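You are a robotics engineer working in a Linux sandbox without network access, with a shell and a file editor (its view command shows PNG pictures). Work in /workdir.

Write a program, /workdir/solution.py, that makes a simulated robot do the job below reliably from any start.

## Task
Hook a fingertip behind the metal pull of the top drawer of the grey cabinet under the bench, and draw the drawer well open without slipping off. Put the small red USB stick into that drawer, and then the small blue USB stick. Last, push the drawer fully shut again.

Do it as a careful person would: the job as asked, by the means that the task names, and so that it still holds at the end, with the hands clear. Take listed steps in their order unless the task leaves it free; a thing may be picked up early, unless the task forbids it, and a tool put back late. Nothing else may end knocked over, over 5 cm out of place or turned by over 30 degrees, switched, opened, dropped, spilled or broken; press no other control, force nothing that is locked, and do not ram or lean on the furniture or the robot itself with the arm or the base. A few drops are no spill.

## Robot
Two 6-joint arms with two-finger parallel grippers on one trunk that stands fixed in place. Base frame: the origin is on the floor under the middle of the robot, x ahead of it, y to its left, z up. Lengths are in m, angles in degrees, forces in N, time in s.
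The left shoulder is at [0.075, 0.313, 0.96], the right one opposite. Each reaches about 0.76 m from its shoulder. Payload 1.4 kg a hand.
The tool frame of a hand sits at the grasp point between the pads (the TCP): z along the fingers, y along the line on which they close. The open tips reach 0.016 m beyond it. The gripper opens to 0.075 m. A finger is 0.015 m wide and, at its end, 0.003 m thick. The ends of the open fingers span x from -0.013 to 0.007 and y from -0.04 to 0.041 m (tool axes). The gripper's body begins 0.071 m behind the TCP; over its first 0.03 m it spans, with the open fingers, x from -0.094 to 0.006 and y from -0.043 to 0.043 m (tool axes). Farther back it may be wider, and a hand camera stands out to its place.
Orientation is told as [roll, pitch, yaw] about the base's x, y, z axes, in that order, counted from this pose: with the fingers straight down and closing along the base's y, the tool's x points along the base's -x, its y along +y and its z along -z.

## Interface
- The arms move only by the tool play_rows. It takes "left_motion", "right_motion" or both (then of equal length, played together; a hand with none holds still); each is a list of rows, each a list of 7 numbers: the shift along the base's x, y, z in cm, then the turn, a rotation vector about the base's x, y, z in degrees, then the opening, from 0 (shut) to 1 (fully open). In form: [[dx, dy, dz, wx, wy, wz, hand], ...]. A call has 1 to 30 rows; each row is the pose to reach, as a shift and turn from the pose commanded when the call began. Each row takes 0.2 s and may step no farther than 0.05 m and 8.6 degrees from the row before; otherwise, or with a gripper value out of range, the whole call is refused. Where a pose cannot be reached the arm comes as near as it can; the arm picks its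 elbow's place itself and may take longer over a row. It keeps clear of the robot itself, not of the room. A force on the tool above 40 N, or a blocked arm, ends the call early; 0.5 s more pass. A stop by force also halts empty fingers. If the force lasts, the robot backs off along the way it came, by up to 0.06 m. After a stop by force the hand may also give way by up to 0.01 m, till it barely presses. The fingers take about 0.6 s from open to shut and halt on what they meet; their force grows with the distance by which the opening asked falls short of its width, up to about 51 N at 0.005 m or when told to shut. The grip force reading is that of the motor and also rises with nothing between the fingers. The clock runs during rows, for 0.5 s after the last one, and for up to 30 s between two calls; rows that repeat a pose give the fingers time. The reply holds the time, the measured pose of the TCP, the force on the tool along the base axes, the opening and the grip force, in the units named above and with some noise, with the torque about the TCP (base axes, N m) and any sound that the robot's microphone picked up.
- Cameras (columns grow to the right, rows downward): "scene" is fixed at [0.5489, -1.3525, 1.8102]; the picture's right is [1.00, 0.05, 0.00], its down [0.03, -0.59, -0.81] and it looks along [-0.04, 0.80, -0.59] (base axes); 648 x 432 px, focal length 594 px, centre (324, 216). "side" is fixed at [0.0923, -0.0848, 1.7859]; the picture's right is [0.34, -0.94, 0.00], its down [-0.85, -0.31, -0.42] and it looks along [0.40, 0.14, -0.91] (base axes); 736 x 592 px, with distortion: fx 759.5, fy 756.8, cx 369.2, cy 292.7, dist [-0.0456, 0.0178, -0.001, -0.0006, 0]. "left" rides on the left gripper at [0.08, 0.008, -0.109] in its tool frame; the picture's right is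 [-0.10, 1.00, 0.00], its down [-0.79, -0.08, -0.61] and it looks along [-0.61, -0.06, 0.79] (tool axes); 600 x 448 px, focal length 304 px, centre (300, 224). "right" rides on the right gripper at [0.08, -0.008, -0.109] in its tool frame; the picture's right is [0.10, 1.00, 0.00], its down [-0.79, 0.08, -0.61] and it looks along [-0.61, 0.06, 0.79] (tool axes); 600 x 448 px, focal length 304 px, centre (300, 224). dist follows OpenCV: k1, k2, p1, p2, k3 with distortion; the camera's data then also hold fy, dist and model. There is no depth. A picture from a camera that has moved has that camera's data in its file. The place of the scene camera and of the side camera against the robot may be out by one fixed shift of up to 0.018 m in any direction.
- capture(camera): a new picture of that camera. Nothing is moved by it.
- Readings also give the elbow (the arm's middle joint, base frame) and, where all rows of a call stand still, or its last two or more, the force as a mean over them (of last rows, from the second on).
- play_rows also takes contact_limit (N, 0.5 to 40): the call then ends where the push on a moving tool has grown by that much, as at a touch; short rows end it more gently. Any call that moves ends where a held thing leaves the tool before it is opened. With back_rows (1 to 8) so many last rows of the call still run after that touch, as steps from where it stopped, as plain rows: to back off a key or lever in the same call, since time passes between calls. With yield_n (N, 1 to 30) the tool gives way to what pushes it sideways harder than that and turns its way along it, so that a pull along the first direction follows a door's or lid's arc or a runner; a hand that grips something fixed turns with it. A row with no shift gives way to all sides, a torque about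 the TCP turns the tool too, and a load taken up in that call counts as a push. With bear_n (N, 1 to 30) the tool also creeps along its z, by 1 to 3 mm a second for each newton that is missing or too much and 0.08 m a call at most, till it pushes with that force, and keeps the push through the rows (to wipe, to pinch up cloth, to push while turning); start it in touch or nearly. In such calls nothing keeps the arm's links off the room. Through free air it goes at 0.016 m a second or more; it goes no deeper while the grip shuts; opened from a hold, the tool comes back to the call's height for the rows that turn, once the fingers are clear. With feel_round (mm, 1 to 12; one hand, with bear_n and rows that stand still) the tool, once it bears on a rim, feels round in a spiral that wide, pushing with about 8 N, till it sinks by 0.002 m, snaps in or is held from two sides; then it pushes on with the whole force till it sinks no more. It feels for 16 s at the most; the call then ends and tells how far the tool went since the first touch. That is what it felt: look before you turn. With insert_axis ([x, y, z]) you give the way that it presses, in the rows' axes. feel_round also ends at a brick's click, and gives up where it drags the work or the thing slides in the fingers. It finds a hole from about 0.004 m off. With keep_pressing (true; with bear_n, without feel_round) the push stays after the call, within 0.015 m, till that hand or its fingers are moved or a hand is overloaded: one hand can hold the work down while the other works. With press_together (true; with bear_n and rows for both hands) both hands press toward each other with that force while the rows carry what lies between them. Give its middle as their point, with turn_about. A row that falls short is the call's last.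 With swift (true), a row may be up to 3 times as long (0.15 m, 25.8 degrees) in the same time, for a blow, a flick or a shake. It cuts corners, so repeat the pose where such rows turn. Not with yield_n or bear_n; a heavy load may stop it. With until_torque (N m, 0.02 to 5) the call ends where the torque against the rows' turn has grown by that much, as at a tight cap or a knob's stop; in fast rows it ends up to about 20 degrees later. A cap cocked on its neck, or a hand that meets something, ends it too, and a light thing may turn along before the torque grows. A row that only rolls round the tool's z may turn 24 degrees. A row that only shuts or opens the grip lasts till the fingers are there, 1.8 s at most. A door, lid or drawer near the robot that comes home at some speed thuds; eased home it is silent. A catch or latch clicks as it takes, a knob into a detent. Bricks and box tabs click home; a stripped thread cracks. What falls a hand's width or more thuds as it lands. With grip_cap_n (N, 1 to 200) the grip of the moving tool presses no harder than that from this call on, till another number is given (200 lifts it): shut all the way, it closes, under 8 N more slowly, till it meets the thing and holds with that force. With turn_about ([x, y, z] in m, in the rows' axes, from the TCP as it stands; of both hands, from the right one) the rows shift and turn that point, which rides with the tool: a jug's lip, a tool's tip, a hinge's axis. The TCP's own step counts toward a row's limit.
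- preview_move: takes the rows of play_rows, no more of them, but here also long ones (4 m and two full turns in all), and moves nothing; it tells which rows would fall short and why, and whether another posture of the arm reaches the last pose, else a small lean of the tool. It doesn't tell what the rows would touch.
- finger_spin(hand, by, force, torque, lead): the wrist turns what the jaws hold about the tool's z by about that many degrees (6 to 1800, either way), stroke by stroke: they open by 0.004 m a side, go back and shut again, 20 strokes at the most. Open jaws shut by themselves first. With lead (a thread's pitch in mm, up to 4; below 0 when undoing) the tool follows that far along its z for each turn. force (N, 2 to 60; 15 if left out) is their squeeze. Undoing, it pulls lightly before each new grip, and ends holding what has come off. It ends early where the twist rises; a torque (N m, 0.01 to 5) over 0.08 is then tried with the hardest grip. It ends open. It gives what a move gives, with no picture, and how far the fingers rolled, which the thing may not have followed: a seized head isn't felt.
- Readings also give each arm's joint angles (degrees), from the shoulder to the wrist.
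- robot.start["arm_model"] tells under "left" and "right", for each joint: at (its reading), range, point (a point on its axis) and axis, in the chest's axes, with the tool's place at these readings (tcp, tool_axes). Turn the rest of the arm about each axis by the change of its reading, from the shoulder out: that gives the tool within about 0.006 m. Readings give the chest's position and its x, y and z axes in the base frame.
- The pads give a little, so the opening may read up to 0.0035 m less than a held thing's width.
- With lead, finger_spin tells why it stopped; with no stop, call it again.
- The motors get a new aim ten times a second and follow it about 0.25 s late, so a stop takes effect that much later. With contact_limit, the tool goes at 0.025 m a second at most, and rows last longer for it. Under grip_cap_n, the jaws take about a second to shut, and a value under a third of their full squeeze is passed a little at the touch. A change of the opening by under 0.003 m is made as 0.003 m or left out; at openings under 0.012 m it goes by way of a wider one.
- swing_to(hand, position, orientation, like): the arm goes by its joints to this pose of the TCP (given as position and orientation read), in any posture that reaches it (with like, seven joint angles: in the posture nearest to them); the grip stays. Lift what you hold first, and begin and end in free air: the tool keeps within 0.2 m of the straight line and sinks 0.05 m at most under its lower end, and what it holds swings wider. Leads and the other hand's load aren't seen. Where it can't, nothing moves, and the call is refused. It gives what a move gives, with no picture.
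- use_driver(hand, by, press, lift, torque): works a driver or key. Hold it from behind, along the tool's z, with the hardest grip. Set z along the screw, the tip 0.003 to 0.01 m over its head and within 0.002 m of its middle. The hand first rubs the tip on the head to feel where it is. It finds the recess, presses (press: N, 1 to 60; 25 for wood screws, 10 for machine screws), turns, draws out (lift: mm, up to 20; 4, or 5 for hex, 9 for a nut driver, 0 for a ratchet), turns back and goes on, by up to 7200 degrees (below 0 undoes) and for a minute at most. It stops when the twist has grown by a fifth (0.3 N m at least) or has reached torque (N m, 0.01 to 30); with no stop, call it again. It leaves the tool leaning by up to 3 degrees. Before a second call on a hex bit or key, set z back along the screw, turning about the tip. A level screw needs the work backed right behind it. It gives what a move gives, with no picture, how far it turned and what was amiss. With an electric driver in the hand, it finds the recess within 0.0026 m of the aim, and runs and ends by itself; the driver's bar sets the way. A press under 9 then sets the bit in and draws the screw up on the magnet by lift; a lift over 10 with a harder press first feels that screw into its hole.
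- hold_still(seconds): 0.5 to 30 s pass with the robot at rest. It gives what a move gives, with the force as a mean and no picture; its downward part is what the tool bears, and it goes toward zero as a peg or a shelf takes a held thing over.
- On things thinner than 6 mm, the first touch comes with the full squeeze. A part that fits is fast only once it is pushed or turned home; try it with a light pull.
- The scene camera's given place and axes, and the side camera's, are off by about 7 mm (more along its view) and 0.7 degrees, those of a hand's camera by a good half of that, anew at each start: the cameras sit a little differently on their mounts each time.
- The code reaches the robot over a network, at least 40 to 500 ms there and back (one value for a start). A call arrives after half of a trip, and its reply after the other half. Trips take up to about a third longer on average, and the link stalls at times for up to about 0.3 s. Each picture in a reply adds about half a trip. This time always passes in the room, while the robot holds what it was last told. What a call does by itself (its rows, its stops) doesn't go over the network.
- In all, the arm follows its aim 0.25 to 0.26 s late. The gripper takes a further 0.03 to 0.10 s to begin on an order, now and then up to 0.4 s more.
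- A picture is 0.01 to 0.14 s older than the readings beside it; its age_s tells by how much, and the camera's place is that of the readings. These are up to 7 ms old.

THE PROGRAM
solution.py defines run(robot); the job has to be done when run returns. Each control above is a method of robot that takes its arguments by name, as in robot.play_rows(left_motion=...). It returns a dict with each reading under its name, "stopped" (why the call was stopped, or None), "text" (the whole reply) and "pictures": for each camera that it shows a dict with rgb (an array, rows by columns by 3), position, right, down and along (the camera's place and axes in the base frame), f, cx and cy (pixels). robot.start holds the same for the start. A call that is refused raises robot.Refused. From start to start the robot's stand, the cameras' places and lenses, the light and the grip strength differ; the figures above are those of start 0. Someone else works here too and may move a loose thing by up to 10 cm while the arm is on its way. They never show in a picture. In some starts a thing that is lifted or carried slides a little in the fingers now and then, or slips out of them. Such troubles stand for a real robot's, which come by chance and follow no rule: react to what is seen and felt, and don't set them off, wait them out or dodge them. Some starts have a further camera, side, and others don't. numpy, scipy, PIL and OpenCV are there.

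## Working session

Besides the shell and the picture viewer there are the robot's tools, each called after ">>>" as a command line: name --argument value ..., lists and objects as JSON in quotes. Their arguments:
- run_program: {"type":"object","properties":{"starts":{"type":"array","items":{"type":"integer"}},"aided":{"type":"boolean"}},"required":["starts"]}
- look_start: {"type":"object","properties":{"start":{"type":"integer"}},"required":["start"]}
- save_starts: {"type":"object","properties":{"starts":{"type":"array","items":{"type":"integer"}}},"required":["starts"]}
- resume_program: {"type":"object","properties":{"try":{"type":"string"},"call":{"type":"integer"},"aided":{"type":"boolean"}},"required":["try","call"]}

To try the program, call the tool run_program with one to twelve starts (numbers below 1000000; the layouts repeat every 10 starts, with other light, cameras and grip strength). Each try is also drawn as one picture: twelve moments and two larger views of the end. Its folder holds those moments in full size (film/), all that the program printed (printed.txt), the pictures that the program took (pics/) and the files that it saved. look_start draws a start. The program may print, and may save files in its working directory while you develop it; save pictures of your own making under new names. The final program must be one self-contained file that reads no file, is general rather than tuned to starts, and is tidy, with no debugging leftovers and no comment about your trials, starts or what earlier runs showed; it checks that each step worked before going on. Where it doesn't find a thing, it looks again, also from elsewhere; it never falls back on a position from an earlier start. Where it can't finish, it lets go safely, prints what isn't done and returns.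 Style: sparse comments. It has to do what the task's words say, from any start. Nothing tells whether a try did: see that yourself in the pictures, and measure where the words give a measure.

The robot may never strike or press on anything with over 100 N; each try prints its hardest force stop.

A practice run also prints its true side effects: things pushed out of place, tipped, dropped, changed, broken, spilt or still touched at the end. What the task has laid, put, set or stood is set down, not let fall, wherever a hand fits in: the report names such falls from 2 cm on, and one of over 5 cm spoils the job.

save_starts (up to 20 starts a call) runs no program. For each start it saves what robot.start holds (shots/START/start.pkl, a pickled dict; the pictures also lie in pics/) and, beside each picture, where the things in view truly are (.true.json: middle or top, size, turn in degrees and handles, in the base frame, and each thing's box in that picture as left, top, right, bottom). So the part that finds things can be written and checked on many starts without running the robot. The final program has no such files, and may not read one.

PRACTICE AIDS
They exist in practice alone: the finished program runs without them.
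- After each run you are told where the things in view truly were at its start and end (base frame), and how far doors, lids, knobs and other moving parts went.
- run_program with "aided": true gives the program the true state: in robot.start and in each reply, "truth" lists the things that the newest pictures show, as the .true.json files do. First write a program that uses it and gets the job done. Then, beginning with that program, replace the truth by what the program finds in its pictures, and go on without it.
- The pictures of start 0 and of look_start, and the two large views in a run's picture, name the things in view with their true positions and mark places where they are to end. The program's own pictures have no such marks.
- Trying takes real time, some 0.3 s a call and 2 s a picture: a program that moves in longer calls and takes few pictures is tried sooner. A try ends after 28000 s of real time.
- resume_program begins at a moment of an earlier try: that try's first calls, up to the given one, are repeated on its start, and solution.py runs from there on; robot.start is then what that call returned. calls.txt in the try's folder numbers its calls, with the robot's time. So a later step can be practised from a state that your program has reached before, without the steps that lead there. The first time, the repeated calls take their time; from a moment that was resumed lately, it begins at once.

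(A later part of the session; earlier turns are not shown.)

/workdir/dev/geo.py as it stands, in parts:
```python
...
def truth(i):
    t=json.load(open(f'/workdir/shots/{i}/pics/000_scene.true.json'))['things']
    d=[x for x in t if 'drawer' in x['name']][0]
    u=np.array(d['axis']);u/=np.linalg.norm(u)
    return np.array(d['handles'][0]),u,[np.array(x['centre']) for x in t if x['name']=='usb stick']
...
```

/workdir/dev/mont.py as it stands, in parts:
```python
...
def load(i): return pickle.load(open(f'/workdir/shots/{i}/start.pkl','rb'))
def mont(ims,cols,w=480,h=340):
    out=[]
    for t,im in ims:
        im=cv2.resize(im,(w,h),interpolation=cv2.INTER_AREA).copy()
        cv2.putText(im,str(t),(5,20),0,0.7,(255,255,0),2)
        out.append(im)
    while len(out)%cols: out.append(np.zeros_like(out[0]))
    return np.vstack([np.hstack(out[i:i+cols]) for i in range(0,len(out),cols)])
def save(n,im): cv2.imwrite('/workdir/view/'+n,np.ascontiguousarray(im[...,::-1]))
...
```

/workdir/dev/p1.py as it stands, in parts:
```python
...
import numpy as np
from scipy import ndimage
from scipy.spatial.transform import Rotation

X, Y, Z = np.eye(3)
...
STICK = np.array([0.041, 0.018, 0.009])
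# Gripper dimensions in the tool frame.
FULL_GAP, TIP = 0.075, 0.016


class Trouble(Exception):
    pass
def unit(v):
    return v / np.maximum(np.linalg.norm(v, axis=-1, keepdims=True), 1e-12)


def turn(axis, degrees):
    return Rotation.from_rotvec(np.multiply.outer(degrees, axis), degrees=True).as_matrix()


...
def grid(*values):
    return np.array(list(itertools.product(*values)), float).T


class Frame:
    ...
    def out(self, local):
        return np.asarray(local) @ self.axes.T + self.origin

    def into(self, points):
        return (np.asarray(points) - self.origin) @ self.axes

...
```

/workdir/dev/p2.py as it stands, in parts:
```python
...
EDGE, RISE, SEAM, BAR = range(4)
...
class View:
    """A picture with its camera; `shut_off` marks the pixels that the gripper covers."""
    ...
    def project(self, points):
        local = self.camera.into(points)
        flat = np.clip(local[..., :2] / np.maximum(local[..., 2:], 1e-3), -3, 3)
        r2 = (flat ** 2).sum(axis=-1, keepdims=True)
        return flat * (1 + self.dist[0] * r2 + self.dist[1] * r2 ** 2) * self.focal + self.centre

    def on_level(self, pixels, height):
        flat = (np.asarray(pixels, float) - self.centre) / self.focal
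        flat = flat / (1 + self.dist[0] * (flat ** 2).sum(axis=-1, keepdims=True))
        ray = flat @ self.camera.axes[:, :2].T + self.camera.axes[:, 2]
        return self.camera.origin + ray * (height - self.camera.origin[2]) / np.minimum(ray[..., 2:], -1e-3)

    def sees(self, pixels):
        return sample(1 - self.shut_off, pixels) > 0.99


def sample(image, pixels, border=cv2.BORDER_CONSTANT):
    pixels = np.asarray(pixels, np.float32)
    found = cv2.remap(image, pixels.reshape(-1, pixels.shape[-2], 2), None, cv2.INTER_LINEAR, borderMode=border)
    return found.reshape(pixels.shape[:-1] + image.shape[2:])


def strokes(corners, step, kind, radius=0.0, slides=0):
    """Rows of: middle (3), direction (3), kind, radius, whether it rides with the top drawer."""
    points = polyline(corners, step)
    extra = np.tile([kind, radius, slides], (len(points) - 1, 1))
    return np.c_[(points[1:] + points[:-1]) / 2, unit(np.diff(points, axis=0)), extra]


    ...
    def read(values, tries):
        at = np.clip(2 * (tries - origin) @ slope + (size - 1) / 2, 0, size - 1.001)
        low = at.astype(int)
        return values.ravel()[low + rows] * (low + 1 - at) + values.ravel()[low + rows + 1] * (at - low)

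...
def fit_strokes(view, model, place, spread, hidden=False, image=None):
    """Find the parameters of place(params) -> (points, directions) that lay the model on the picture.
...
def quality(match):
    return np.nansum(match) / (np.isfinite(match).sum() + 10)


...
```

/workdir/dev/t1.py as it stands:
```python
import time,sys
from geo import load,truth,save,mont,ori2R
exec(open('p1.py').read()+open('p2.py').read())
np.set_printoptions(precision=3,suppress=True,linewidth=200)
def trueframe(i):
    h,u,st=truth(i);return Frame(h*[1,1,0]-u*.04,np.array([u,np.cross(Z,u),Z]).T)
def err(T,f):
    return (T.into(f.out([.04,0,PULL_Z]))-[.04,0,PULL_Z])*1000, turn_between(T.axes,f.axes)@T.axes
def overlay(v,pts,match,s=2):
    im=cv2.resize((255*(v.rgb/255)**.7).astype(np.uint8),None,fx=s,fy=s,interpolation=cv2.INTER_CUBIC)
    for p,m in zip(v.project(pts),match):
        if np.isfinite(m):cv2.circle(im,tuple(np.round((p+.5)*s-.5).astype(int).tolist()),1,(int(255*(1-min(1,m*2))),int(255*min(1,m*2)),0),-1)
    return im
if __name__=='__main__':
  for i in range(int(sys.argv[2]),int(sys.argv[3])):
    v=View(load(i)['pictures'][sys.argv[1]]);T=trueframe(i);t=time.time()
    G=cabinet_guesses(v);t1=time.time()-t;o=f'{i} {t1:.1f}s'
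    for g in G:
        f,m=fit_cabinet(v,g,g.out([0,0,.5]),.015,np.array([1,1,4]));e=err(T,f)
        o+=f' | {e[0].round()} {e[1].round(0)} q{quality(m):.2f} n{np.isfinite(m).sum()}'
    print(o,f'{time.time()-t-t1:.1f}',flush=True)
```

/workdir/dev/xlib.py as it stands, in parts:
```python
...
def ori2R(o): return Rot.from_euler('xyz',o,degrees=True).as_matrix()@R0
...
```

View /workdir/view/a.png

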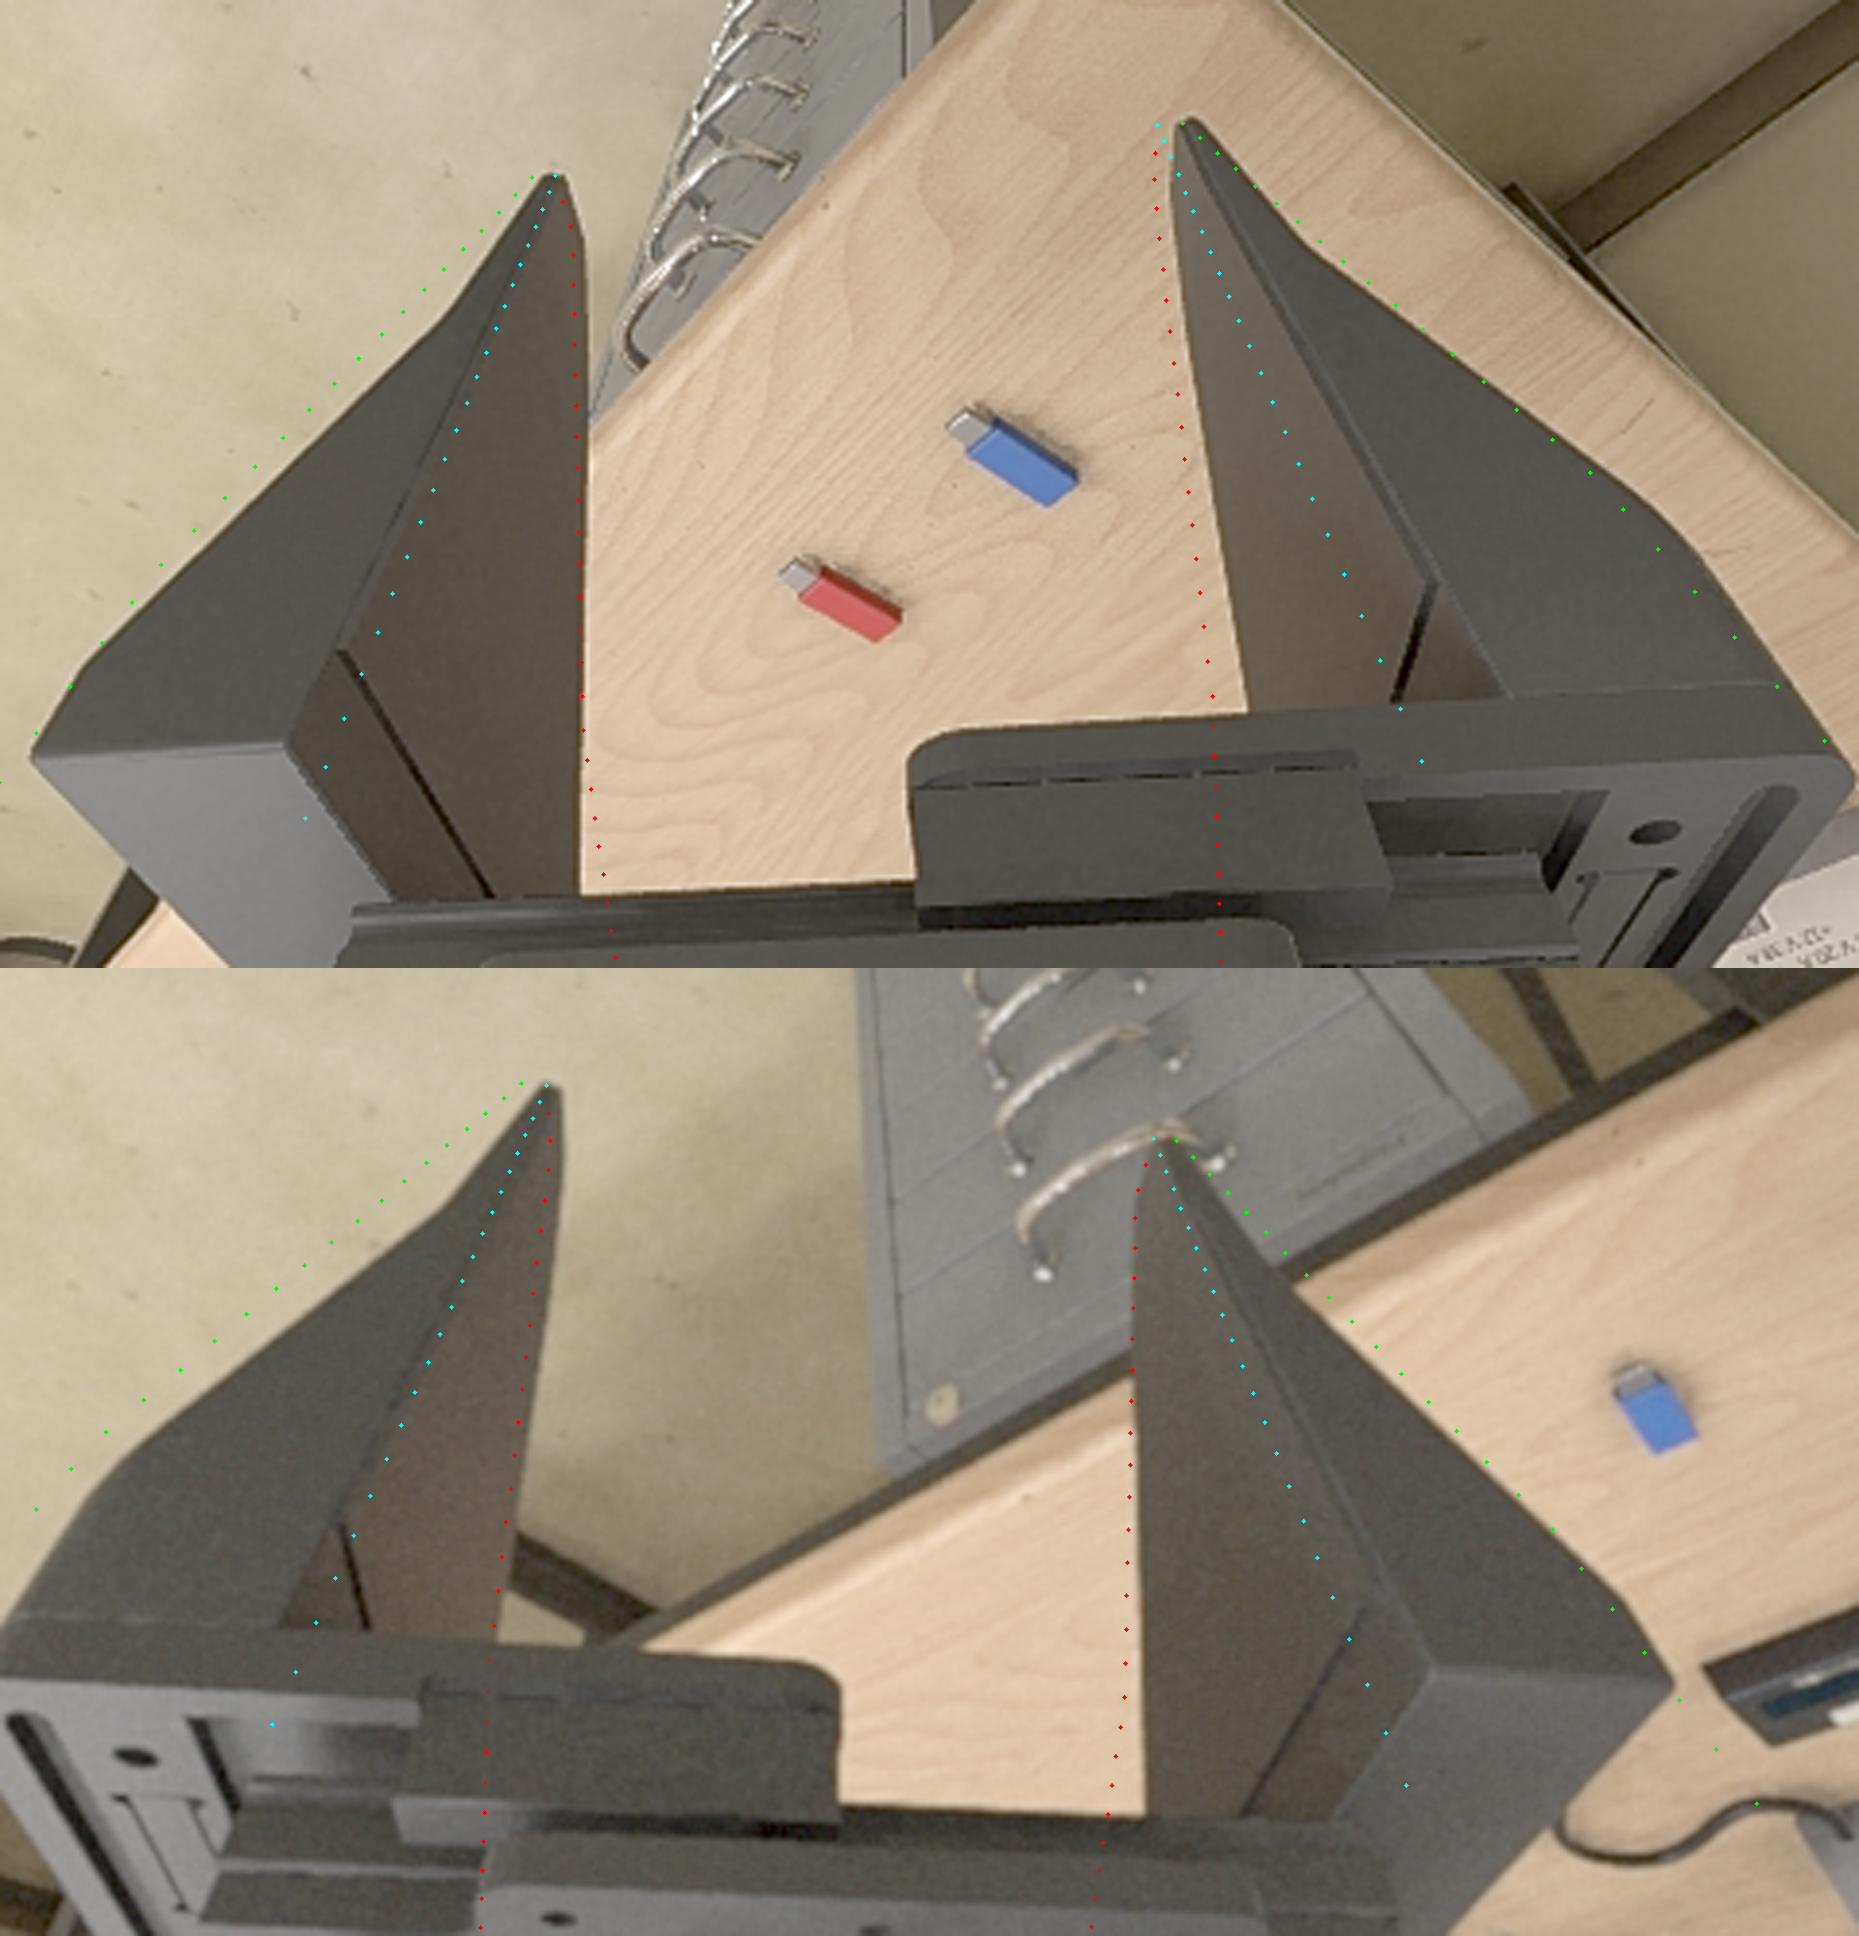

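```bash
cd /workdir/dev && cat > t6.py <<'EOF'
from t1 import *
from scipy.optimize import least_squares
from scipy.sparse import lil_matrix
def knots(k): return np.array([(.006,k[0],k[1]),(.006,k[2],k[3]),(k[8],k[4],.016),(k[8],k[9],.016),(-.007,k[5],.012),(-.02,k[6],-.002),(-.045,k[7],-.03)])
N=[12,8,2,4,6,8]
def pts(k):
    K=knots(k);P=[];D=[]
    for sg in(1,-1):
        for a,b,n in zip(K,K[1:],N):
            t=(np.arange(n)+.5)/n;P.append((a+t[:,None]*(b-a))*[1,sg,1]);D.append(np.tile(unit(b-a)*[1,sg,1]*sg,(n,1)))
    return np.vstack(P),np.vstack(D)
k=np.array([.059,-.047,.0445,-.008,.0395,.0375,.038,.039,.005,.0372])
data=[]
for i in range(80):
    d=load(i)
    for side in('left','right'):
        v=View(d['pictures'][side]);T=Frame(d[side+'_position'],ori2R(d[side+'_orientation']))
        v.camera=Frame(T.into(v.camera.origin),T.axes.T@v.camera.axes);v.rgb=None;data.append(v)
for it in range(2):
    P,D=pts(k);M=np.c_[P,D,np.full(len(P),RISE),np.zeros((len(P),2))];obs=[];Q=[]
    for v in data:
        x,m=fit_strokes(v,M,lambda x:(P+x,D),[.003]*3);px=v.project(P+x);al=unit(v.project(P+x+D*1e-3)-px);ac=al[:,::-1]*[-1,1];Q.append(quality(m))
        off=np.arange(-5,5.01,.25);pr=sample(np.exp(v.grey),px[:,None]+off[:,None]*ac[:,None]);g=np.maximum(np.gradient(pr,axis=1),0)**3;e=(g*off).sum(1)/(g.sum(1)+1e-9)
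        obs.append((px+e[:,None]*ac,ac,m>.5,x))
    def res(z):
        P,_=pts(z[:10]/1e3);r=[]
        for v,(o,ac,w,_),x in zip(data,obs,z[10:].reshape(-1,3)):r+=[((v.project(P+x/1e3)-o)*ac).sum(1)*w,x/3]
        return np.concatenate(r)
    n=len(P)+3;S=lil_matrix((n*len(data),10+3*len(data)));S[:,:10]=1
    for j in range(len(data)):S[j*n:(j+1)*n,10+3*j:13+3*j]=1
    s=least_squares(res,np.r_[k,np.concatenate([o[3] for o in obs])]*1e3,jac_sparsity=S,loss='soft_l1',max_nfev=30);k=s.x[:10]/1e3;x=s.x[10:].reshape(-1,3)
    print((knots(k)*1e3).round(1),x.mean(0),x.std(0),abs(x).max(0),s.fun.std(),np.percentile(Q,[0,5,50]))
EOF
python t6.py; timeout 500 python t1.py scene 12 80 | cut -c1-200
```

```text
[[   6.    81.2 -107.8]
 [   6.    44.7  -12.1]
 [   4.4   40.6   16. ]
 [   4.4   37.3   16. ]
 [  -7.    37.2   12. ]
 [ -20.    37.5   -2. ]
 [ -45.    39.1  -30. ]] [ 0.73  -0.087  0.58 ] [3.335 2.527 3.855] [ 8.715  8.327 13.608] 0.3767427363530379 [0.266 0.323 0.498]
[[   6.  -110.2  401.7]
 [   6.    44.4  -13.2]
 [   4.3   40.6   16. ]
 [   4.3   37.5   16. ]
 [  -7.    37.1   12. ]
 [ -20.    37.4   -2. ]
 [ -45.    39.1  -30. ]] [ 0.98  -0.106  0.776] [3.346 2.516 3.839] [ 8.946  8.21  13.695] 0.38272776911312795 [0.248 0.294 0.532]
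12 1.5s | [  8.  -7. -14.] [ 0. -0. -0.] q0.43 n421 | [  9.  -8. -13.] [ 0. -0. -0.] q0.44 n421 | [  6.  -5. -18.] [ 0. -0. -0.] q0.44 n403 0.3
13 1.2s | [-9. -5.  2.] [-1.  1. -1.] q0.40 n462 | [-17. -11.  -7.] [-1.  0. -1.] q0.37 n463 | [-9. -4.  2.] [-1.  1. -0.] q0.40 n462 0.6
14 1.3s | [-0. -2. 15.] [-0.  1.  0.] q0.58 n472 | [-6. -3. 10.] [-0.  0.  0.] q0.52 n472 | [-0. -2. 15.] [-0.  1.  0.] q0.59 n472 0.4
15 1.7s | [  1. -15.  10.] [0. 1. 1.] q0.42 n433 | [-19.   9. -29.] [-1. -0. -1.] q0.41 n451 | [-72. 520.  31.] [ 0. -0. 18.] q0.10 n178 0.3
16 1.4s | [12. -2. 10.] [-0. -0. -2.] q0.42 n473 | [ -4.   1. -20.] [-0. -1.  3.] q0.40 n473 | [11. -2.  7.] [-0. -0. -3.] q0.41 n455 0.6
17 1.5s | [-5.  8.  7.] [-0.  1. -0.] q0.41 n473 | [ 1. 11. 14.] [-0.  1. -1.] q0.41 n473 | [-7.  7.  5.] [-1.  1. -0.] q0.40 n473 0.3
18 1.4s | [ 4. -3. -1.] [ 1.  0. -0.] q0.43 n426 | [ 0.  0. -6.] [ 1.  0. -0.] q0.43 n426 | [ 2. -1. -4.] [ 1.  0. -0.] q0.43 n426 0.4
19 1.4s | [20.  7. -4.] [-0.  0.  0.] q0.41 n464 | [19.  7. -5.] [-0.  0.  0.] q0.41 n464 | [19.  7. -5.] [-0.  0.  0.] q0.41 n464 0.8
20 1.4s | [ -2. -10. -10.] [-0.  0. -0.] q0.36 n473 | [13. -8. 15.] [-0.  0. -3.] q0.36 n473 | [10. -9. 12.] [-0.  0. -3.] q0.37 n473 0.4
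21 1.4s | [13. 32. 11.] [-0.  0. -1.] q0.32 n351 | [120.  65. -30.] [  0.   0. -25.] q0.44 n19 | [127.  78.  30.] [  0.   0. -25.] q0.39 n21 0.3
22 1.5s | [ 20. -15.  22.] [1. 0. 1.] q0.39 n387 | [ 7.  3. -8.] [-0. -0.  0.] q0.41 n389 | [12. -4.  7.] [-0. -0.  1.] q0.36 n435 0.3
23 1.3s | [19.  4.  5.] [ 0.  1. -1.] q0.33 n473 | [12.  2. -4.] [0. 0. 0.] q0.39 n473 | [15.  3. -1.] [0. 1. 0.] q0.38 n473 0.4
24 1.3s | [15. 13. 23.] [-0.  0. -2.] q0.33 n432 | [ -7.  -3. -12.] [-0.  0.  0.] q0.37 n434 | [ -6.  -2. -10.] [-0.  0.  0.] q0.38 n416 0.3
25 1.6s | [ 4. 11. -3.] [ 0. -1. -0.] q0.43 n455 | [13.  6.  7.] [1. 0. 1.] q0.42 n455 | [ 6. 10. -1.] [ 1. -0.  0.] q0.44 n473 0.3
26 1.2s | [-22.  35.  -3.] [-0.  1. -0.] q0.43 n473 | [-4. 42. 11.] [ 0.  1. -0.] q0.48 n473 | [-33.  27. -12.] [ 1.  0. -1.] q0.36 n473 0.7
27 1.3s | [30. 26. 32.] [-0.  0. -1.] q0.33 n373 | [  6.  -0. -20.] [-1.  0.  1.] q0.33 n378 | [ -83. -645.   30.] [-0. -0. -4.] q0.12 n302 0.3
28 1.6s | [ 12. -10.   6.] [1. 0. 1.] q0.40 n423 | [-98. 669.  17.] [-0.  1. 12.] q0.17 n383 | [-42. 368.  26.] [-0.  1. 11.] q0.12 n291 0.3
29 1.4s | [3. 3. 1.] [-1.  0. -0.] q0.38 n472 | [23. 10. 33.] [-1.  0. -3.] q0.38 n470 | [3. 3. 1.] [-1.  0. -0.] q0.38 n472 0.4
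30 1.7s | [ 22.  13. -15.] [-1.  0. -0.] q0.34 n473 | [47. 28. 17.] [-1. -0. -2.] q0.34 n473 | [48. 28. 19.] [-0. -0. -2.] q0.34 n473 0.5
31 1.8s | [11. -0.  5.] [-0. -1. -0.] q0.36 n431 | [26. 22. 31.] [-1. -0. -1.] q0.35 n431 | [ 91.  37. -30.] [ -0.  -0. -25.] q0.20 n30 0.4
32 1.3s | [ 7. -9. 12.] [-0.  1.  0.] q0.40 n399 | [ 1. -3. -4.] [-1.  0. -0.] q0.37 n455 | [ 10. -12.  24.] [-0.  1.  1.] q0.42 n288 0.5
33 1.6s | [18.  0.  7.] [-1.  0.  0.] q0.40 n455 | [14. -1.  2.] [-1.  0.  1.] q0.40 n457 | [15. -1.  3.] [-1.  0.  1.] q0.40 n456 0.4
34 1.4s | [14. 36. 19.] [-1.  0. -1.] q0.30 n296 | [ -8.   0. -33.] [-1.  1.  1.] q0.34 n257 | [ 88.  53. -18.] [  0.   0. -20.] q0.38 n24 0.2
35 1.4s | [ 21. -26.  18.] [0. 0. 1.] q0.39 n359 | [ 22. -28.  24.] [0. 0. 1.] q0.35 n436 | [ 32. -45. -30.] [1. 0. 2.] q0.39 n381 0.4
36 1.5s | [28.  4. -8.] [1. 0. 1.] q0.43 n433 | [ 25.   3. -11.] [1. 0. 1.] q0.43 n436 | [ 56. 128.  23.] [0. 2. 2.] q0.23 n395 0.6
37 1.7s | [ 1.  3. -1.] [0. 1. 0.] q0.59 n470 | [4. 3. 2.] [0. 1. 0.] q0.60 n470 | [ 0.  3. -1.] [0. 1. 1.] q0.59 n470 0.4
38 1.6s | [  9. -23.  -7.] [-0.  0.  2.] q0.44 n452 | [  5. -21. -13.] [-0.  0.  1.] q0.45 n454 | [  7. -22. -10.] [-0.  0.  1.] q0.45 n434 0.4
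39 1.3s | [  0.  -0. -11.] [-1.  1. -0.] q0.38 n441 | [ 7.  4. -1.] [-1.  1. -1.] q0.37 n439 | [ -2.  -1. -14.] [-1.  1. -0.] q0.38 n441 0.7
40 1.3s | [18. -7. 24.] [-0.  0. -1.] q0.37 n469 | [18. -7. 24.] [-0.  0. -1.] q0.38 n451 | [ -7. -19. -17.] [ 0. -0.  2.] q0.35 n471 0.4
41 1.5s | [ 11.  -3. -12.] [-1. -0.  2.] q0.27 n288 | [28. 39. 27.] [-2.  0.  2.] q0.27 n284 | [ 51.  21. -46.] [ -1.  -1. -12.] q0.29 n70 0.2
42 1.4s | [14. -8. -3.] [ 1.  0. -0.] q0.47 n417 | [11. -7. -6.] [ 1.  0. -0.] q0.47 n417 | [13. -8. -4.] [ 1.  0. -0.] q0.47 n417 0.3
43 1.2s | [ 22.  16. -12.] [ 1.  0. -0.] q0.36 n473 | [41. 19. 13.] [ 0.  0. -2.] q0.34 n473 | [ 24.  17. -10.] [0. 1. 0.] q0.36 n473 0.5
44 1.3s | [ -7.   1. -16.] [-0.  0.  0.] q0.37 n473 | [20. 13. 25.] [-0.  0. -2.] q0.35 n473 | [ -9.  -0. -19.] [-0.  0.  0.] q0.36 n473 0.5
45 1.6s | [ 29. -26.  26.] [-0. -0.  2.] q0.40 n432 | [ 15. -14.   4.] [-1. -1.  0.] q0.41 n433 | [  6.  -6. -23.] [-1. -1. -1.] q0.37 n451 0.8
46 1.4s | [25.  4. -2.] [-1. -0. -0.] q0.34 n473 | [22.  8. -5.] [-1. -1.  2.] q0.36 n473 | [26.  9.  2.] [-0. -0.  3.] q0.35 n473 0.8
47 1.5s | [ -0. -25. -17.] [-1.  0.  0.] q0.43 n473 | [  3. -25. -14.] [-1.  1.  0.] q0.41 n473 | [ -0. -25. -17.] [-1.  0.  1.] q0.44 n473 0.5
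48 1.3s | [-21. -15. -10.] [-1.  0.  0.] q0.43 n455 | [-11. -19.  -1.] [0. 1. 1.] q0.43 n455 | [-25. -12. -20.] [-0.  0. -0.] q0.41 n473 0.6
49 1.3s | [ -1. -15.  -8.] [-1.  1.  0.] q0.35 n473 | [22. -6. 26.] [-1.  0. -2.] q0.38 n473 | [ -2. -15.  -9.] [-1.  1.  0.] q0.34 n473 0.7
50 1.6s | [-1. 13. 12.] [-1.  1. -0.] q0.33 n473 | [-13.   3.  -2.] [-0.  0. -0.] q0.31 n473 | [147.  13. -18.] [  0.   0. -41.] q0.49 n30 0.4
51 1.5s | [-7.  3.  3.] [-1.  0. -0.] q0.41 n437 | [-11.   1.  -0.] [-1.  0. -0.] q0.40 n437 | [-7.  4.  4.] [-1.  0. -0.] q0.41 n437 0.4
52 1.4s | [8. 7. 2.] [1. 0. 0.] q0.45 n454 | [  1.  13. -16.] [ 1.  0. -0.] q0.44 n472 | [14.  2. 16.] [1. 0. 1.] q0.43 n472 0.7
53 1.9s | [37. 32.  9.] [ 1.  1. -1.] q0.34 n473 | [21. 28. -9.] [0. 0. 0.] q0.38 n473 | [28. 30. -0.] [ 0.  0. -0.] q0.41 n473 0.4
54 1.5s | [-7. -9. -4.] [-0.  1.  1.] q0.35 n456 | [20. 19. 39.] [-0.  1. -1.] q0.35 n455 | [-8. -9. -5.] [-0.  1.  1.] q0.34 n456 0.3
55 1.4s | [ -1.   3. -10.] [-0.  0. -0.] q0.37 n379 | [ 12. -19.  29.] [1. 1. 1.] q0.36 n379 | [ 11. -17.  27.] [1. 1. 1.] q0.34 n433 0.5
56 1.6s | [-9. -2. 16.] [-0. -0. -0.] q0.31 n316 | [-11.  -5.  11.] [-0. -0.  0.] q0.27 n366 | [13. 11. -5.] [ -0.   0. -15.] q0.21 n141 0.2
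57 1.5s | [-11.  11. -35.] [-0.  1.  1.] q0.34 n426 | [ 4. 23.  7.] [-0.  1. -1.] q0.29 n424 | [-11.  11. -35.] [-1.  1.  1.] q0.34 n425 0.3
58 1.1s | [22.  2.  4.] [ 0.  0. -0.] q0.47 n473 | [13. 10. -7.] [ 0. -0. -0.] q0.44 n473 | [18.  5. -0.] [ 1.  0. -0.] q0.46 n473 0.4
59 1.5s | [ -2.   2. -15.] [-0.  1.  0.] q0.35 n404 | [25. 20. 27.] [-0.  1. -2.] q0.34 n399 | [-257. -834.  -30.] [ -0.   0. -21.] q0.14 n450 0.4
60 1.2s | [ 38. -14.  22.] [-0. -0. -3.] q0.35 n473 | [ 21. -14.  -6.] [-0. -0.  0.] q0.37 n473 | [ 35. -14.  18.] [-0. -0. -3.] q0.40 n455 0.6
61 1.4s | [8. 6. 8.] [ 0.  0. -2.] q0.36 n455 | [6. 6. 4.] [ 0.  0. -2.] q0.36 n455 | [ -9.   1. -31.] [ 0. -0.  1.] q0.33 n455 0.4
62 1.3s | [30.  5.  8.] [1. 0. 0.] q0.43 n447 | [ 18.  16. -12.] [-0. -1. -1.] q0.44 n465 | [29.  6.  7.] [0. 0. 0.] q0.44 n465 0.8
63 1.6s | [ 42.  11. -30.] [ 0. -0. -0.] q0.48 n473 | [ 45.  13. -27.] [-0. -0.  0.] q0.49 n473 | [ 38.  11. -32.] [-0. -0.  1.] q0.51 n473 0.5
64 1.2s | [5. 5. 4.] [ 0. -0. -2.] q0.32 n452 | [  2.   1. -32.] [ 0. -0. 22.] q0.20 n455 | [24.  9. 26.] [ 0. -0. 17.] q0.19 n455 0.4
65 1.4s | [ 10.  -9. -16.] [-0.  0. -0.] q0.49 n411 | [  8.  -8. -18.] [-0. -0. -1.] q0.49 n411 | [  8.  -8. -17.] [-0.  0. -1.] q0.49 n411 0.4
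66 1.3s | [ 1.  7. -3.] [-0.  1. -0.] q0.37 n353 | [ -6.   1. -11.] [-0.  1.  0.] q0.37 n353 | [104. -18. -28.] [ -0.  -1. -36.] q0.43 n40 0.2
67 1.4s | [-17. -20.  -9.] [-0.  0.  3.] q0.28 n390 | [-3. 10. 31.] [-1.  0.  2.] q0.28 n389 | [-15. -15.  -1.] [-0.  0.  3.] q0.26 n434 0.4
68 1.7s | [0. 4. 1.] [1. 1. 0.] q0.44 n459 | [-0.  4. -0.] [ 1.  1. -0.] q0.44 n459 | [-1.  4. -1.] [1. 0. 0.] q0.45 n441 0.4
69 1.5s | [ 28.  16. -17.] [ 0. -0. -2.] q0.40 n473 | [ 35.  14. -10.] [ 0. -0. -4.] q0.40 n473 | [ 15.  20. -38.] [ 0. -1.  3.] q0.40 n473 0.5
70 1.4s | [  3. -20. -10.] [-1.  1. -0.] q0.42 n471 | [  8. -19.  -4.] [-1.  1. -1.] q0.39 n470 | [  2. -20. -11.] [-1.  1.  0.] q0.42 n471 0.7
71 1.3s | [19. 29. 22.] [-1.  0. -2.] q0.34 n371 | [-10.  -1. -22.] [-0.  0.  1.] q0.36 n374 | [138.  63.   2.] [  0.  -0. -26.] q0.26 n35 0.3
72 1.3s | [ 14. -17.  -2.] [-0.  0.  1.] q0.45 n455 | [  1.  -8. -19.] [-1. -1.  0.] q0.45 n473 | [  6. -12. -17.] [-0.  0.  1.] q0.44 n455 0.3
73 1.2s | [-12.  -1. -25.] [-1.  1.  0.] q0.38 n366 | [17. 21. 10.] [-0.  0. -3.] q0.32 n363 | [191.  76.   6.] [  0.   0. -39.] q0.53 n21 0.5
74 1.7s | [37. 21. 22.] [ 0. -0. -1.] q0.33 n449 | [ 24.  15. -15.] [ 1. -0.  1.] q0.36 n452 | [ 27.  16. -14.] [ 1. -1. 14.] q0.26 n455 0.3
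75 1.5s | [-5. -9.  9.] [-0. -0.  1.] q0.40 n310 | [-10.   0.  -3.] [-0. -0.  0.] q0.39 n258 | [-5. -9.  8.] [-0. -0.  1.] q0.35 n358 0.4
76 1.3s | [-17.  -6.   1.] [-1.  1.  0.] q0.34 n402 | [-21.  -8.  -4.] [-1.  1.  0.] q0.35 n403 | [118. -14. -30.] [  0.   0. -39.] q0.52 n23 0.9
77 1.3s | [ 8. -8.  9.] [-1.  1.  0.] q0.54 n471 | [ 6. -8.  7.] [-1.  0.  1.] q0.54 n471 | [ 8. -8.  9.] [-1.  0.  0.] q0.54 n471 0.6
78 2.0s | [-16.  -4. -11.] [-0.  0.  0.] q0.43 n473 | [-19.  -3. -15.] [-0.  0. -0.] q0.43 n473 | [-16.  -3. -12.] [-0.  0.  0.] q0.43 n473 0.4
79 1.3s | [10. 14. 19.] [-0. -0. -3.] q0.39 n473 | [10. 14. 19.] [-0. -0. -3.] q0.39 n455 | [-16.   9. -26.] [-0. -1.  2.] q0.36 n473 0.4
```

```bash
cd /workdir/dev && python - <<'EOF'
s=open('p1.py').read()
s=s.replace("from scipy import ndimage\n","from scipy import ndimage\nfrom scipy.optimize import least_squares\n")
s=s.replace("FULL_GAP, TIP = 0.075, 0.016\n","""FULL_GAP, TIP = 0.075, 0.016
FINGER_OUTLINE = np.array([(0.006, 0.0205, -0.047), (0.006, 0.0072, -0.012), (0.0044, 0.0031, TIP), (0.0044, 0.0, TIP),
                           (-0.007, -0.0003, 0.012), (-0.02, 0.0, -0.002), (-0.045, 0.0016, -0.03)])
""")
open('p1.py','w').write(s)
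EOF
cat > p2b.py <<'EOF'
def cover_gripper(view, tool, gap):
    finger = np.r_[FINGER_OUTLINE, grid((-0.08, 0.006), (0.002, 0.021), (-0.064,)).T] + gap / 2 * Y
    half = max(0.043, gap / 2 + 0.021)
    for solid in (finger, finger * [1, -1, 1], grid((-0.094, 0.006), (-half, half), (-0.1, -0.058)).T):
        cv2.fillConvexPoly(view.shut_off, cv2.convexHull(np.round(view.project(tool.out(solid))).astype(np.int32)), 1)
    view.shut_off = cv2.dilate(view.shut_off, np.ones((7, 7)))


def mount_error(view, tool, gap):
    """How far the hand camera sits from its given place (tool axes), from the outline of the fingers."""
    finger = FINGER_OUTLINE + gap / 2 * Y
    model = np.r_[strokes(finger, 0.002, RISE), strokes(finger[::-1] * [1, -1, 1], 0.002, RISE)]
    shift, match = fit_strokes(view, model, lambda x: (tool.out(model[:, :3] - x), model[:, 3:6] @ tool.axes.T), [0.0045] * 3)
    return shift, quality(match)


def tinted(view, colour):
    red, green, blue = np.moveaxis(cv2.GaussianBlur(view.rgb, (0, 0), 0.7) + 8, 2, 0)
    if colour == "red":
        return (red > 1.75 * green) & (red > 1.6 * blue) & (green - blue < 0.3 * (red - green)) & (red - green > 30)
    return (blue > 1.45 * red) & (blue > 1.15 * green) & (blue - red > 25)


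def blobs(view, colour):
    """Outlines of the patches of that colour, drawn halfway between the patch and its surroundings."""
    weights = np.float32([1, -1.3, 0.3] if colour == "red" else [-1, 0, 1])
    strength = cv2.GaussianBlur(view.rgb @ weights / (view.rgb.max(axis=2) + 60), (0, 0), 0.6)
    labels, _ = ndimage.label(tinted(view, colour))
    for number, (rows, columns) in enumerate(ndimage.find_objects(labels), 1):
        top, left = max(rows.start - 8, 0), max(columns.start - 8, 0)
        window = np.s_[top:rows.stop + 8, left:columns.stop + 8]
        core = labels[window] == number
        if core.sum() < 8:
            continue
        away = ndimage.distance_transform_edt(~core)
        level = (np.percentile(strength[window][core], 70) + np.median(strength[window][away > 4])) / 2
        fine = cv2.resize(np.where(away < 4, strength[window] - level, -1).astype(np.float32), None, fx=4, fy=4)
        outlines = cv2.findContours(np.uint8(fine > 0), cv2.RETR_EXTERNAL, cv2.CHAIN_APPROX_NONE)[0]
        if outlines:
            yield (max(outlines, key=len)[:, 0] - 1.5) / 4 + [left, top]


def fit_stick(view, outline, height, slack):
    """Lay the stick's body under an outline. Returns the misfit and a frame under its middle with x along it."""
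    angles = np.linspace(0, 2 * np.pi, 32, endpoint=False)
    compass = np.array([np.cos(angles), np.sin(angles)])
    extent = (outline @ compass).max(axis=0)
    cut = ~view.sees(outline[(outline @ compass).argmax(axis=0)] + 2 * compass.T)
    flat = view.on_level(outline, height + STICK[2] / 2)
    middle = flat.mean(axis=0) - STICK[2] / 2 * Z
    if cut.mean() > 0.4 or not 0.02 < np.linalg.norm(np.ptp(flat, axis=0)) < 0.14:
        return np.inf, None
    noise = 0.5 + 0.0005 * view.focal[0] / np.linalg.norm(middle - view.camera.origin)

    def place(x):
        return Frame(middle + x[:3] / 1000, turn(Z, x[3]))

    def misses(x, size):
        corners = place(x).out(grid((-0.5, 0.5), (-0.5, 0.5), (0, 1)).T * size)
        miss = (view.project(corners) @ compass).max(axis=0) - extent
        return np.r_[np.where(cut & (miss > 0), 0.2 * miss, miss) / noise, 2 * x[2] / 1000 / slack]

    fits = []
    for size, doubt in ((STICK, 0.0), (STICK[[0, 2, 1]], 0.3)):
        for heading in (0, 60, 120):
            found = least_squares(misses, [0.0, 0.0, 0.0, heading], args=(size,), max_nfev=15)
            fits.append((np.sqrt(np.mean(found.fun ** 2)) + doubt + cut.mean(), place(found.x)))
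    return min(fits, key=lambda fit: fit[0])


EOF
cat > t7.py <<'EOF'
from t1 import *
exec(open('p2b.py').read())
E={};F=[];miss=[];Q=[]
for i in range(int(sys.argv[1]),int(sys.argv[2])):
    d=load(i);T=trueframe(i);st=truth(i%10)[2] if len(truth(i)[2])<2 else truth(i)[2]
    st=[T.out([-.056,y,.74]) for y in(-.05,-.15)]
    for cam,p in d['pictures'].items():
        v=View(p)
        if cam in('left','right'):
            tool=Frame(d[cam+'_position'],ori2R(d[cam+'_orientation']));sh,q=mount_error(v,tool,.075);Q.append(q);v=View(p,tool.axes@sh);cover_gripper(v,tool,.075)
        for col,s in zip(('red','blue'),st):
            got=0
            for o in blobs(v,col):
                m,f=fit_stick(v,o,.74,.015)
                if m>3:continue
                l=T.into(f.origin)
                if np.linalg.norm(f.origin-s)<.07:E.setdefault(cam+col,[]).append([m,np.linalg.norm(f.origin-s)*1e3,np.degrees(np.arcsin(abs(f.axes[:,0]@T.axes[:,1])))]);got=1
                elif l[0]<.06 and l[0]>-.4 and abs(l[1])<.45:F.append((i,cam,col,round(m,2),l.round(2).tolist()))
            if not got and cam in('scene','side'):miss.append(f'{i}{cam}{col}')
for k,e in E.items():print(k,len(e),np.percentile(e,[50,90,100],axis=0).T.round(1).tolist())
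print(miss);print(*F,sep='\n');print(np.sort(Q)[:10])
EOF
time python t7.py 0 60 2>&1 | tail -60
```

```text
(3, 'scene', 'blue', np.float64(1.7), [-0.13, -0.15, 0.71])
(4, 'scene', 'red', np.float64(1.54), [-0.08, -0.11, 0.7])
(4, 'scene', 'blue', np.float64(1.45), [-0.07, -0.21, 0.71])
(4, 'right', 'blue', np.float64(1.31), [-0.13, -0.17, 0.69])
(4, 'left', 'red', np.float64(1.73), [-0.09, -0.02, 0.68])
(7, 'right', 'blue', np.float64(1.4), [-0.14, -0.18, 0.69])
(7, 'left', 'red', np.float64(1.06), [-0.09, 0.01, 0.7])
(9, 'right', 'blue', np.float64(1.84), [-0.13, -0.15, 0.68])
(10, 'right', 'blue', np.float64(1.53), [-0.12, -0.14, 0.71])
(11, 'right', 'blue', np.float64(2.14), [-0.12, -0.17, 0.67])
(12, 'left', 'red', np.float64(1.09), [-0.14, -0.04, 0.7])
(14, 'scene', 'red', np.float64(1.49), [-0.16, -0.07, 0.71])
(14, 'scene', 'blue', np.float64(1.44), [-0.16, -0.18, 0.71])
(14, 'right', 'blue', np.float64(1.7), [-0.14, -0.17, 0.69])
(14, 'left', 'red', np.float64(1.41), [-0.1, -0.02, 0.69])
(18, 'scene', 'red', np.float64(1.5), [-0.1, -0.01, 0.7])
(18, 'scene', 'blue', np.float64(1.71), [-0.11, -0.11, 0.7])
(19, 'right', 'blue', np.float64(2.08), [-0.12, -0.14, 0.67])
(20, 'right', 'blue', np.float64(2.07), [-0.16, -0.13, 0.69])
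(21, 'right', 'blue', np.float64(1.89), [-0.12, -0.17, 0.67])
(21, 'left', 'red', np.float64(0.42), [-0.11, -0.0, 0.74])
(22, 'left', 'red', np.float64(1.28), [-0.13, -0.03, 0.71])
(24, 'right', 'blue', np.float64(1.17), [-0.12, -0.18, 0.7])
(26, 'right', 'blue', np.float64(1.1), [-0.15, -0.14, 0.71])
(27, 'right', 'blue', np.float64(1.23), [-0.14, -0.18, 0.7])
(30, 'right', 'blue', np.float64(1.24), [-0.13, -0.14, 0.7])
(31, 'right', 'red', np.float64(2.32), [-0.12, -0.06, 0.68])
(31, 'right', 'blue', np.float64(1.85), [-0.13, -0.18, 0.67])
(31, 'left', 'red', np.float64(0.72), [-0.11, 0.0, 0.72])
(32, 'left', 'red', np.float64(0.81), [-0.12, -0.03, 0.71])
(34, 'right', 'blue', np.float64(1.28), [-0.12, -0.18, 0.7])
(36, 'right', 'blue', np.float64(0.98), [-0.16, -0.15, 0.71])
(36, 'left', 'red', np.float64(1.1), [-0.1, 0.02, 0.71])
(36, 'left', 'blue', np.float64(1.1), [-0.09, -0.1, 0.71])
(37, 'scene', 'red', np.float64(1.59), [-0.13, -0.06, 0.7])
(37, 'scene', 'blue', np.float64(1.5), [-0.12, -0.17, 0.71])
(37, 'left', 'red', np.float64(1.15), [-0.08, 0.01, 0.7])
(38, 'left', 'red', np.float64(1.91), [-0.13, -0.05, 0.68])
(39, 'right', 'blue', np.float64(1.83), [-0.11, -0.14, 0.68])
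(41, 'right', 'blue', np.float64(2.0), [-0.11, -0.17, 0.67])
(42, 'scene', 'red', np.float64(1.79), [-0.11, -0.02, 0.7])
(42, 'scene', 'blue', np.float64(1.69), [-0.11, -0.13, 0.7])
(44, 'right', 'blue', np.float64(1.64), [-0.13, -0.16, 0.69])
(44, 'left', 'red', np.float64(2.69), [-0.08, 0.1, 0.67])
(45, 'left', 'blue', np.float64(1.6), [-0.13, -0.19, 0.69])
(47, 'right', 'blue', np.float64(1.38), [-0.14, -0.17, 0.7])
(49, 'right', 'blue', np.float64(2.06), [-0.1, -0.14, 0.69])
(50, 'left', 'blue', np.float64(2.01), [-0.07, -0.02, 0.69])
(51, 'scene', 'red', np.float64(1.35), [-0.12, -0.08, 0.71])
(51, 'scene', 'blue', np.float64(1.38), [-0.12, -0.19, 0.71])
(51, 'right', 'blue', np.float64(1.85), [-0.11, -0.17, 0.68])
(53, 'left', 'red', np.float64(2.44), [-0.05, 0.07, 0.67])
(54, 'right', 'blue', np.float64(1.69), [-0.14, -0.17, 0.69])
(54, 'side', 'blue', np.float64(2.83), [-0.32, 0.42, 0.78])
(55, 'left', 'red', np.float64(2.0), [-0.11, -0.06, 0.68])
(56, 'right', 'blue', np.float64(0.69), [-0.15, -0.15, 0.72])
(57, 'right', 'blue', np.float64(1.42), [-0.14, -0.17, 0.71])
(59, 'right', 'blue', np.float64(1.62), [-0.13, -0.16, 0.68])
(59, 'left', 'red', np.float64(0.99), [-0.1, 0.0, 0.71])
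[0.351 0.352 0.353 0.358 0.369 0.38  0.389 0.397 0.399 0.425]
real	0m37.112s
user	0m37.987s
sys	0m0.995s
```

```bash
cd /workdir/dev && cat > t8.py <<'EOF'
from t1 import *
exec(open('p2b.py').read())
E={};ims=[]
for i in range(60):
    d=load(i);T=trueframe(i)
    for cam,p in d['pictures'].items():
        v=View(p)
        if cam in('left','right'):
            tool=Frame(d[cam+'_position'],ori2R(d[cam+'_orientation']));sh,q=mount_error(v,tool,.075);v=View(p,tool.axes@sh);cover_gripper(v,tool,.075)
        for col,y in zip(('red','blue'),(-.05,-.15)):
            s=T.out([-.056,y,.74])
            for o in blobs(v,col):
                c=v.on_level(o.mean(0),.745)-.005*Z
                if np.linalg.norm(c-s)>.06 or not v.sees(o).all():continue
                a=np.linspace(0,6.283,32);C=np.array([np.cos(a),np.sin(a)]);ex=(o@C).max(0)
                cor=lambda x:v.project(Frame(c+[x[0]/1e3,x[1]/1e3,0],turn(Z,x[2])@T.axes).out(grid((-.5,.5),(-.5,.5),(0,1)).T*[x[3],x[4],x[5]]/1e3))
                r=least_squares(lambda x:np.r_[(cor(x)@C).max(0)-ex,(x[5]-9)*.5],[0,0,0,40,18,9.])
                E.setdefault(cam+col,[]).append([*r.x[3:],r.fun.std()])
                if i<14 and cam!='scene':
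                    x0,y0=(o.mean(0)-25).astype(int);im=v.rgb[max(y0,0):y0+50,max(x0,0):x0+50].astype(np.uint8)
                    if im.shape[:2]!=(50,50):continue
                    im=cv2.resize(im,None,fx=5,fy=5,interpolation=cv2.INTER_CUBIC)
                    for q in o[::3]:cv2.circle(im,tuple(np.round((q-[x0,y0]+.5)*5-.5).astype(int).tolist()),0,(0,255,0),-1)
                    ims.append((f'{i}{cam}',im))
for k,e in E.items():print(k,len(e),np.percentile(e,[20,50,80],axis=0).T.round(1).tolist())
save('a.png',mont(ims[:21],7,250,250))
EOF
python t8.py
```

```text
scenered 60 [[30.7, 33.8, 36.0], [13.4, 14.1, 14.7], [7.9, 8.3, 8.8], [0.2, 0.2, 0.2]]
sceneblue 58 [[32.3, 34.5, 36.6], [12.3, 13.2, 13.8], [7.8, 8.2, 8.7], [0.2, 0.2, 0.2]]
rightblue 30 [[25.1, 29.3, 34.8], [12.7, 15.0, 15.8], [8.5, 9.0, 9.2], [0.2, 0.3, 0.3]]
leftred 28 [[29.7, 36.6, 37.9], [13.0, 14.1, 14.9], [7.3, 8.0, 9.0], [0.2, 0.3, 0.3]]
sidered 60 [[35.4, 36.2, 37.0], [15.2, 15.6, 15.8], [8.9, 9.0, 9.1], [0.2, 0.2, 0.2]]
sideblue 60 [[36.1, 37.0, 37.9], [14.2, 14.8, 15.3], [8.6, 8.9, 9.0], [0.2, 0.2, 0.3]]
leftblue 32 [[35.4, 37.4, 39.1], [13.6, 14.2, 14.6], [7.3, 7.7, 8.2], [0.2, 0.3, 0.3]]
rightred 11 [[36.8, 37.3, 37.5], [12.6, 14.0, 14.4], [7.5, 7.6, 7.9], [0.2, 0.3, 0.3]]
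```

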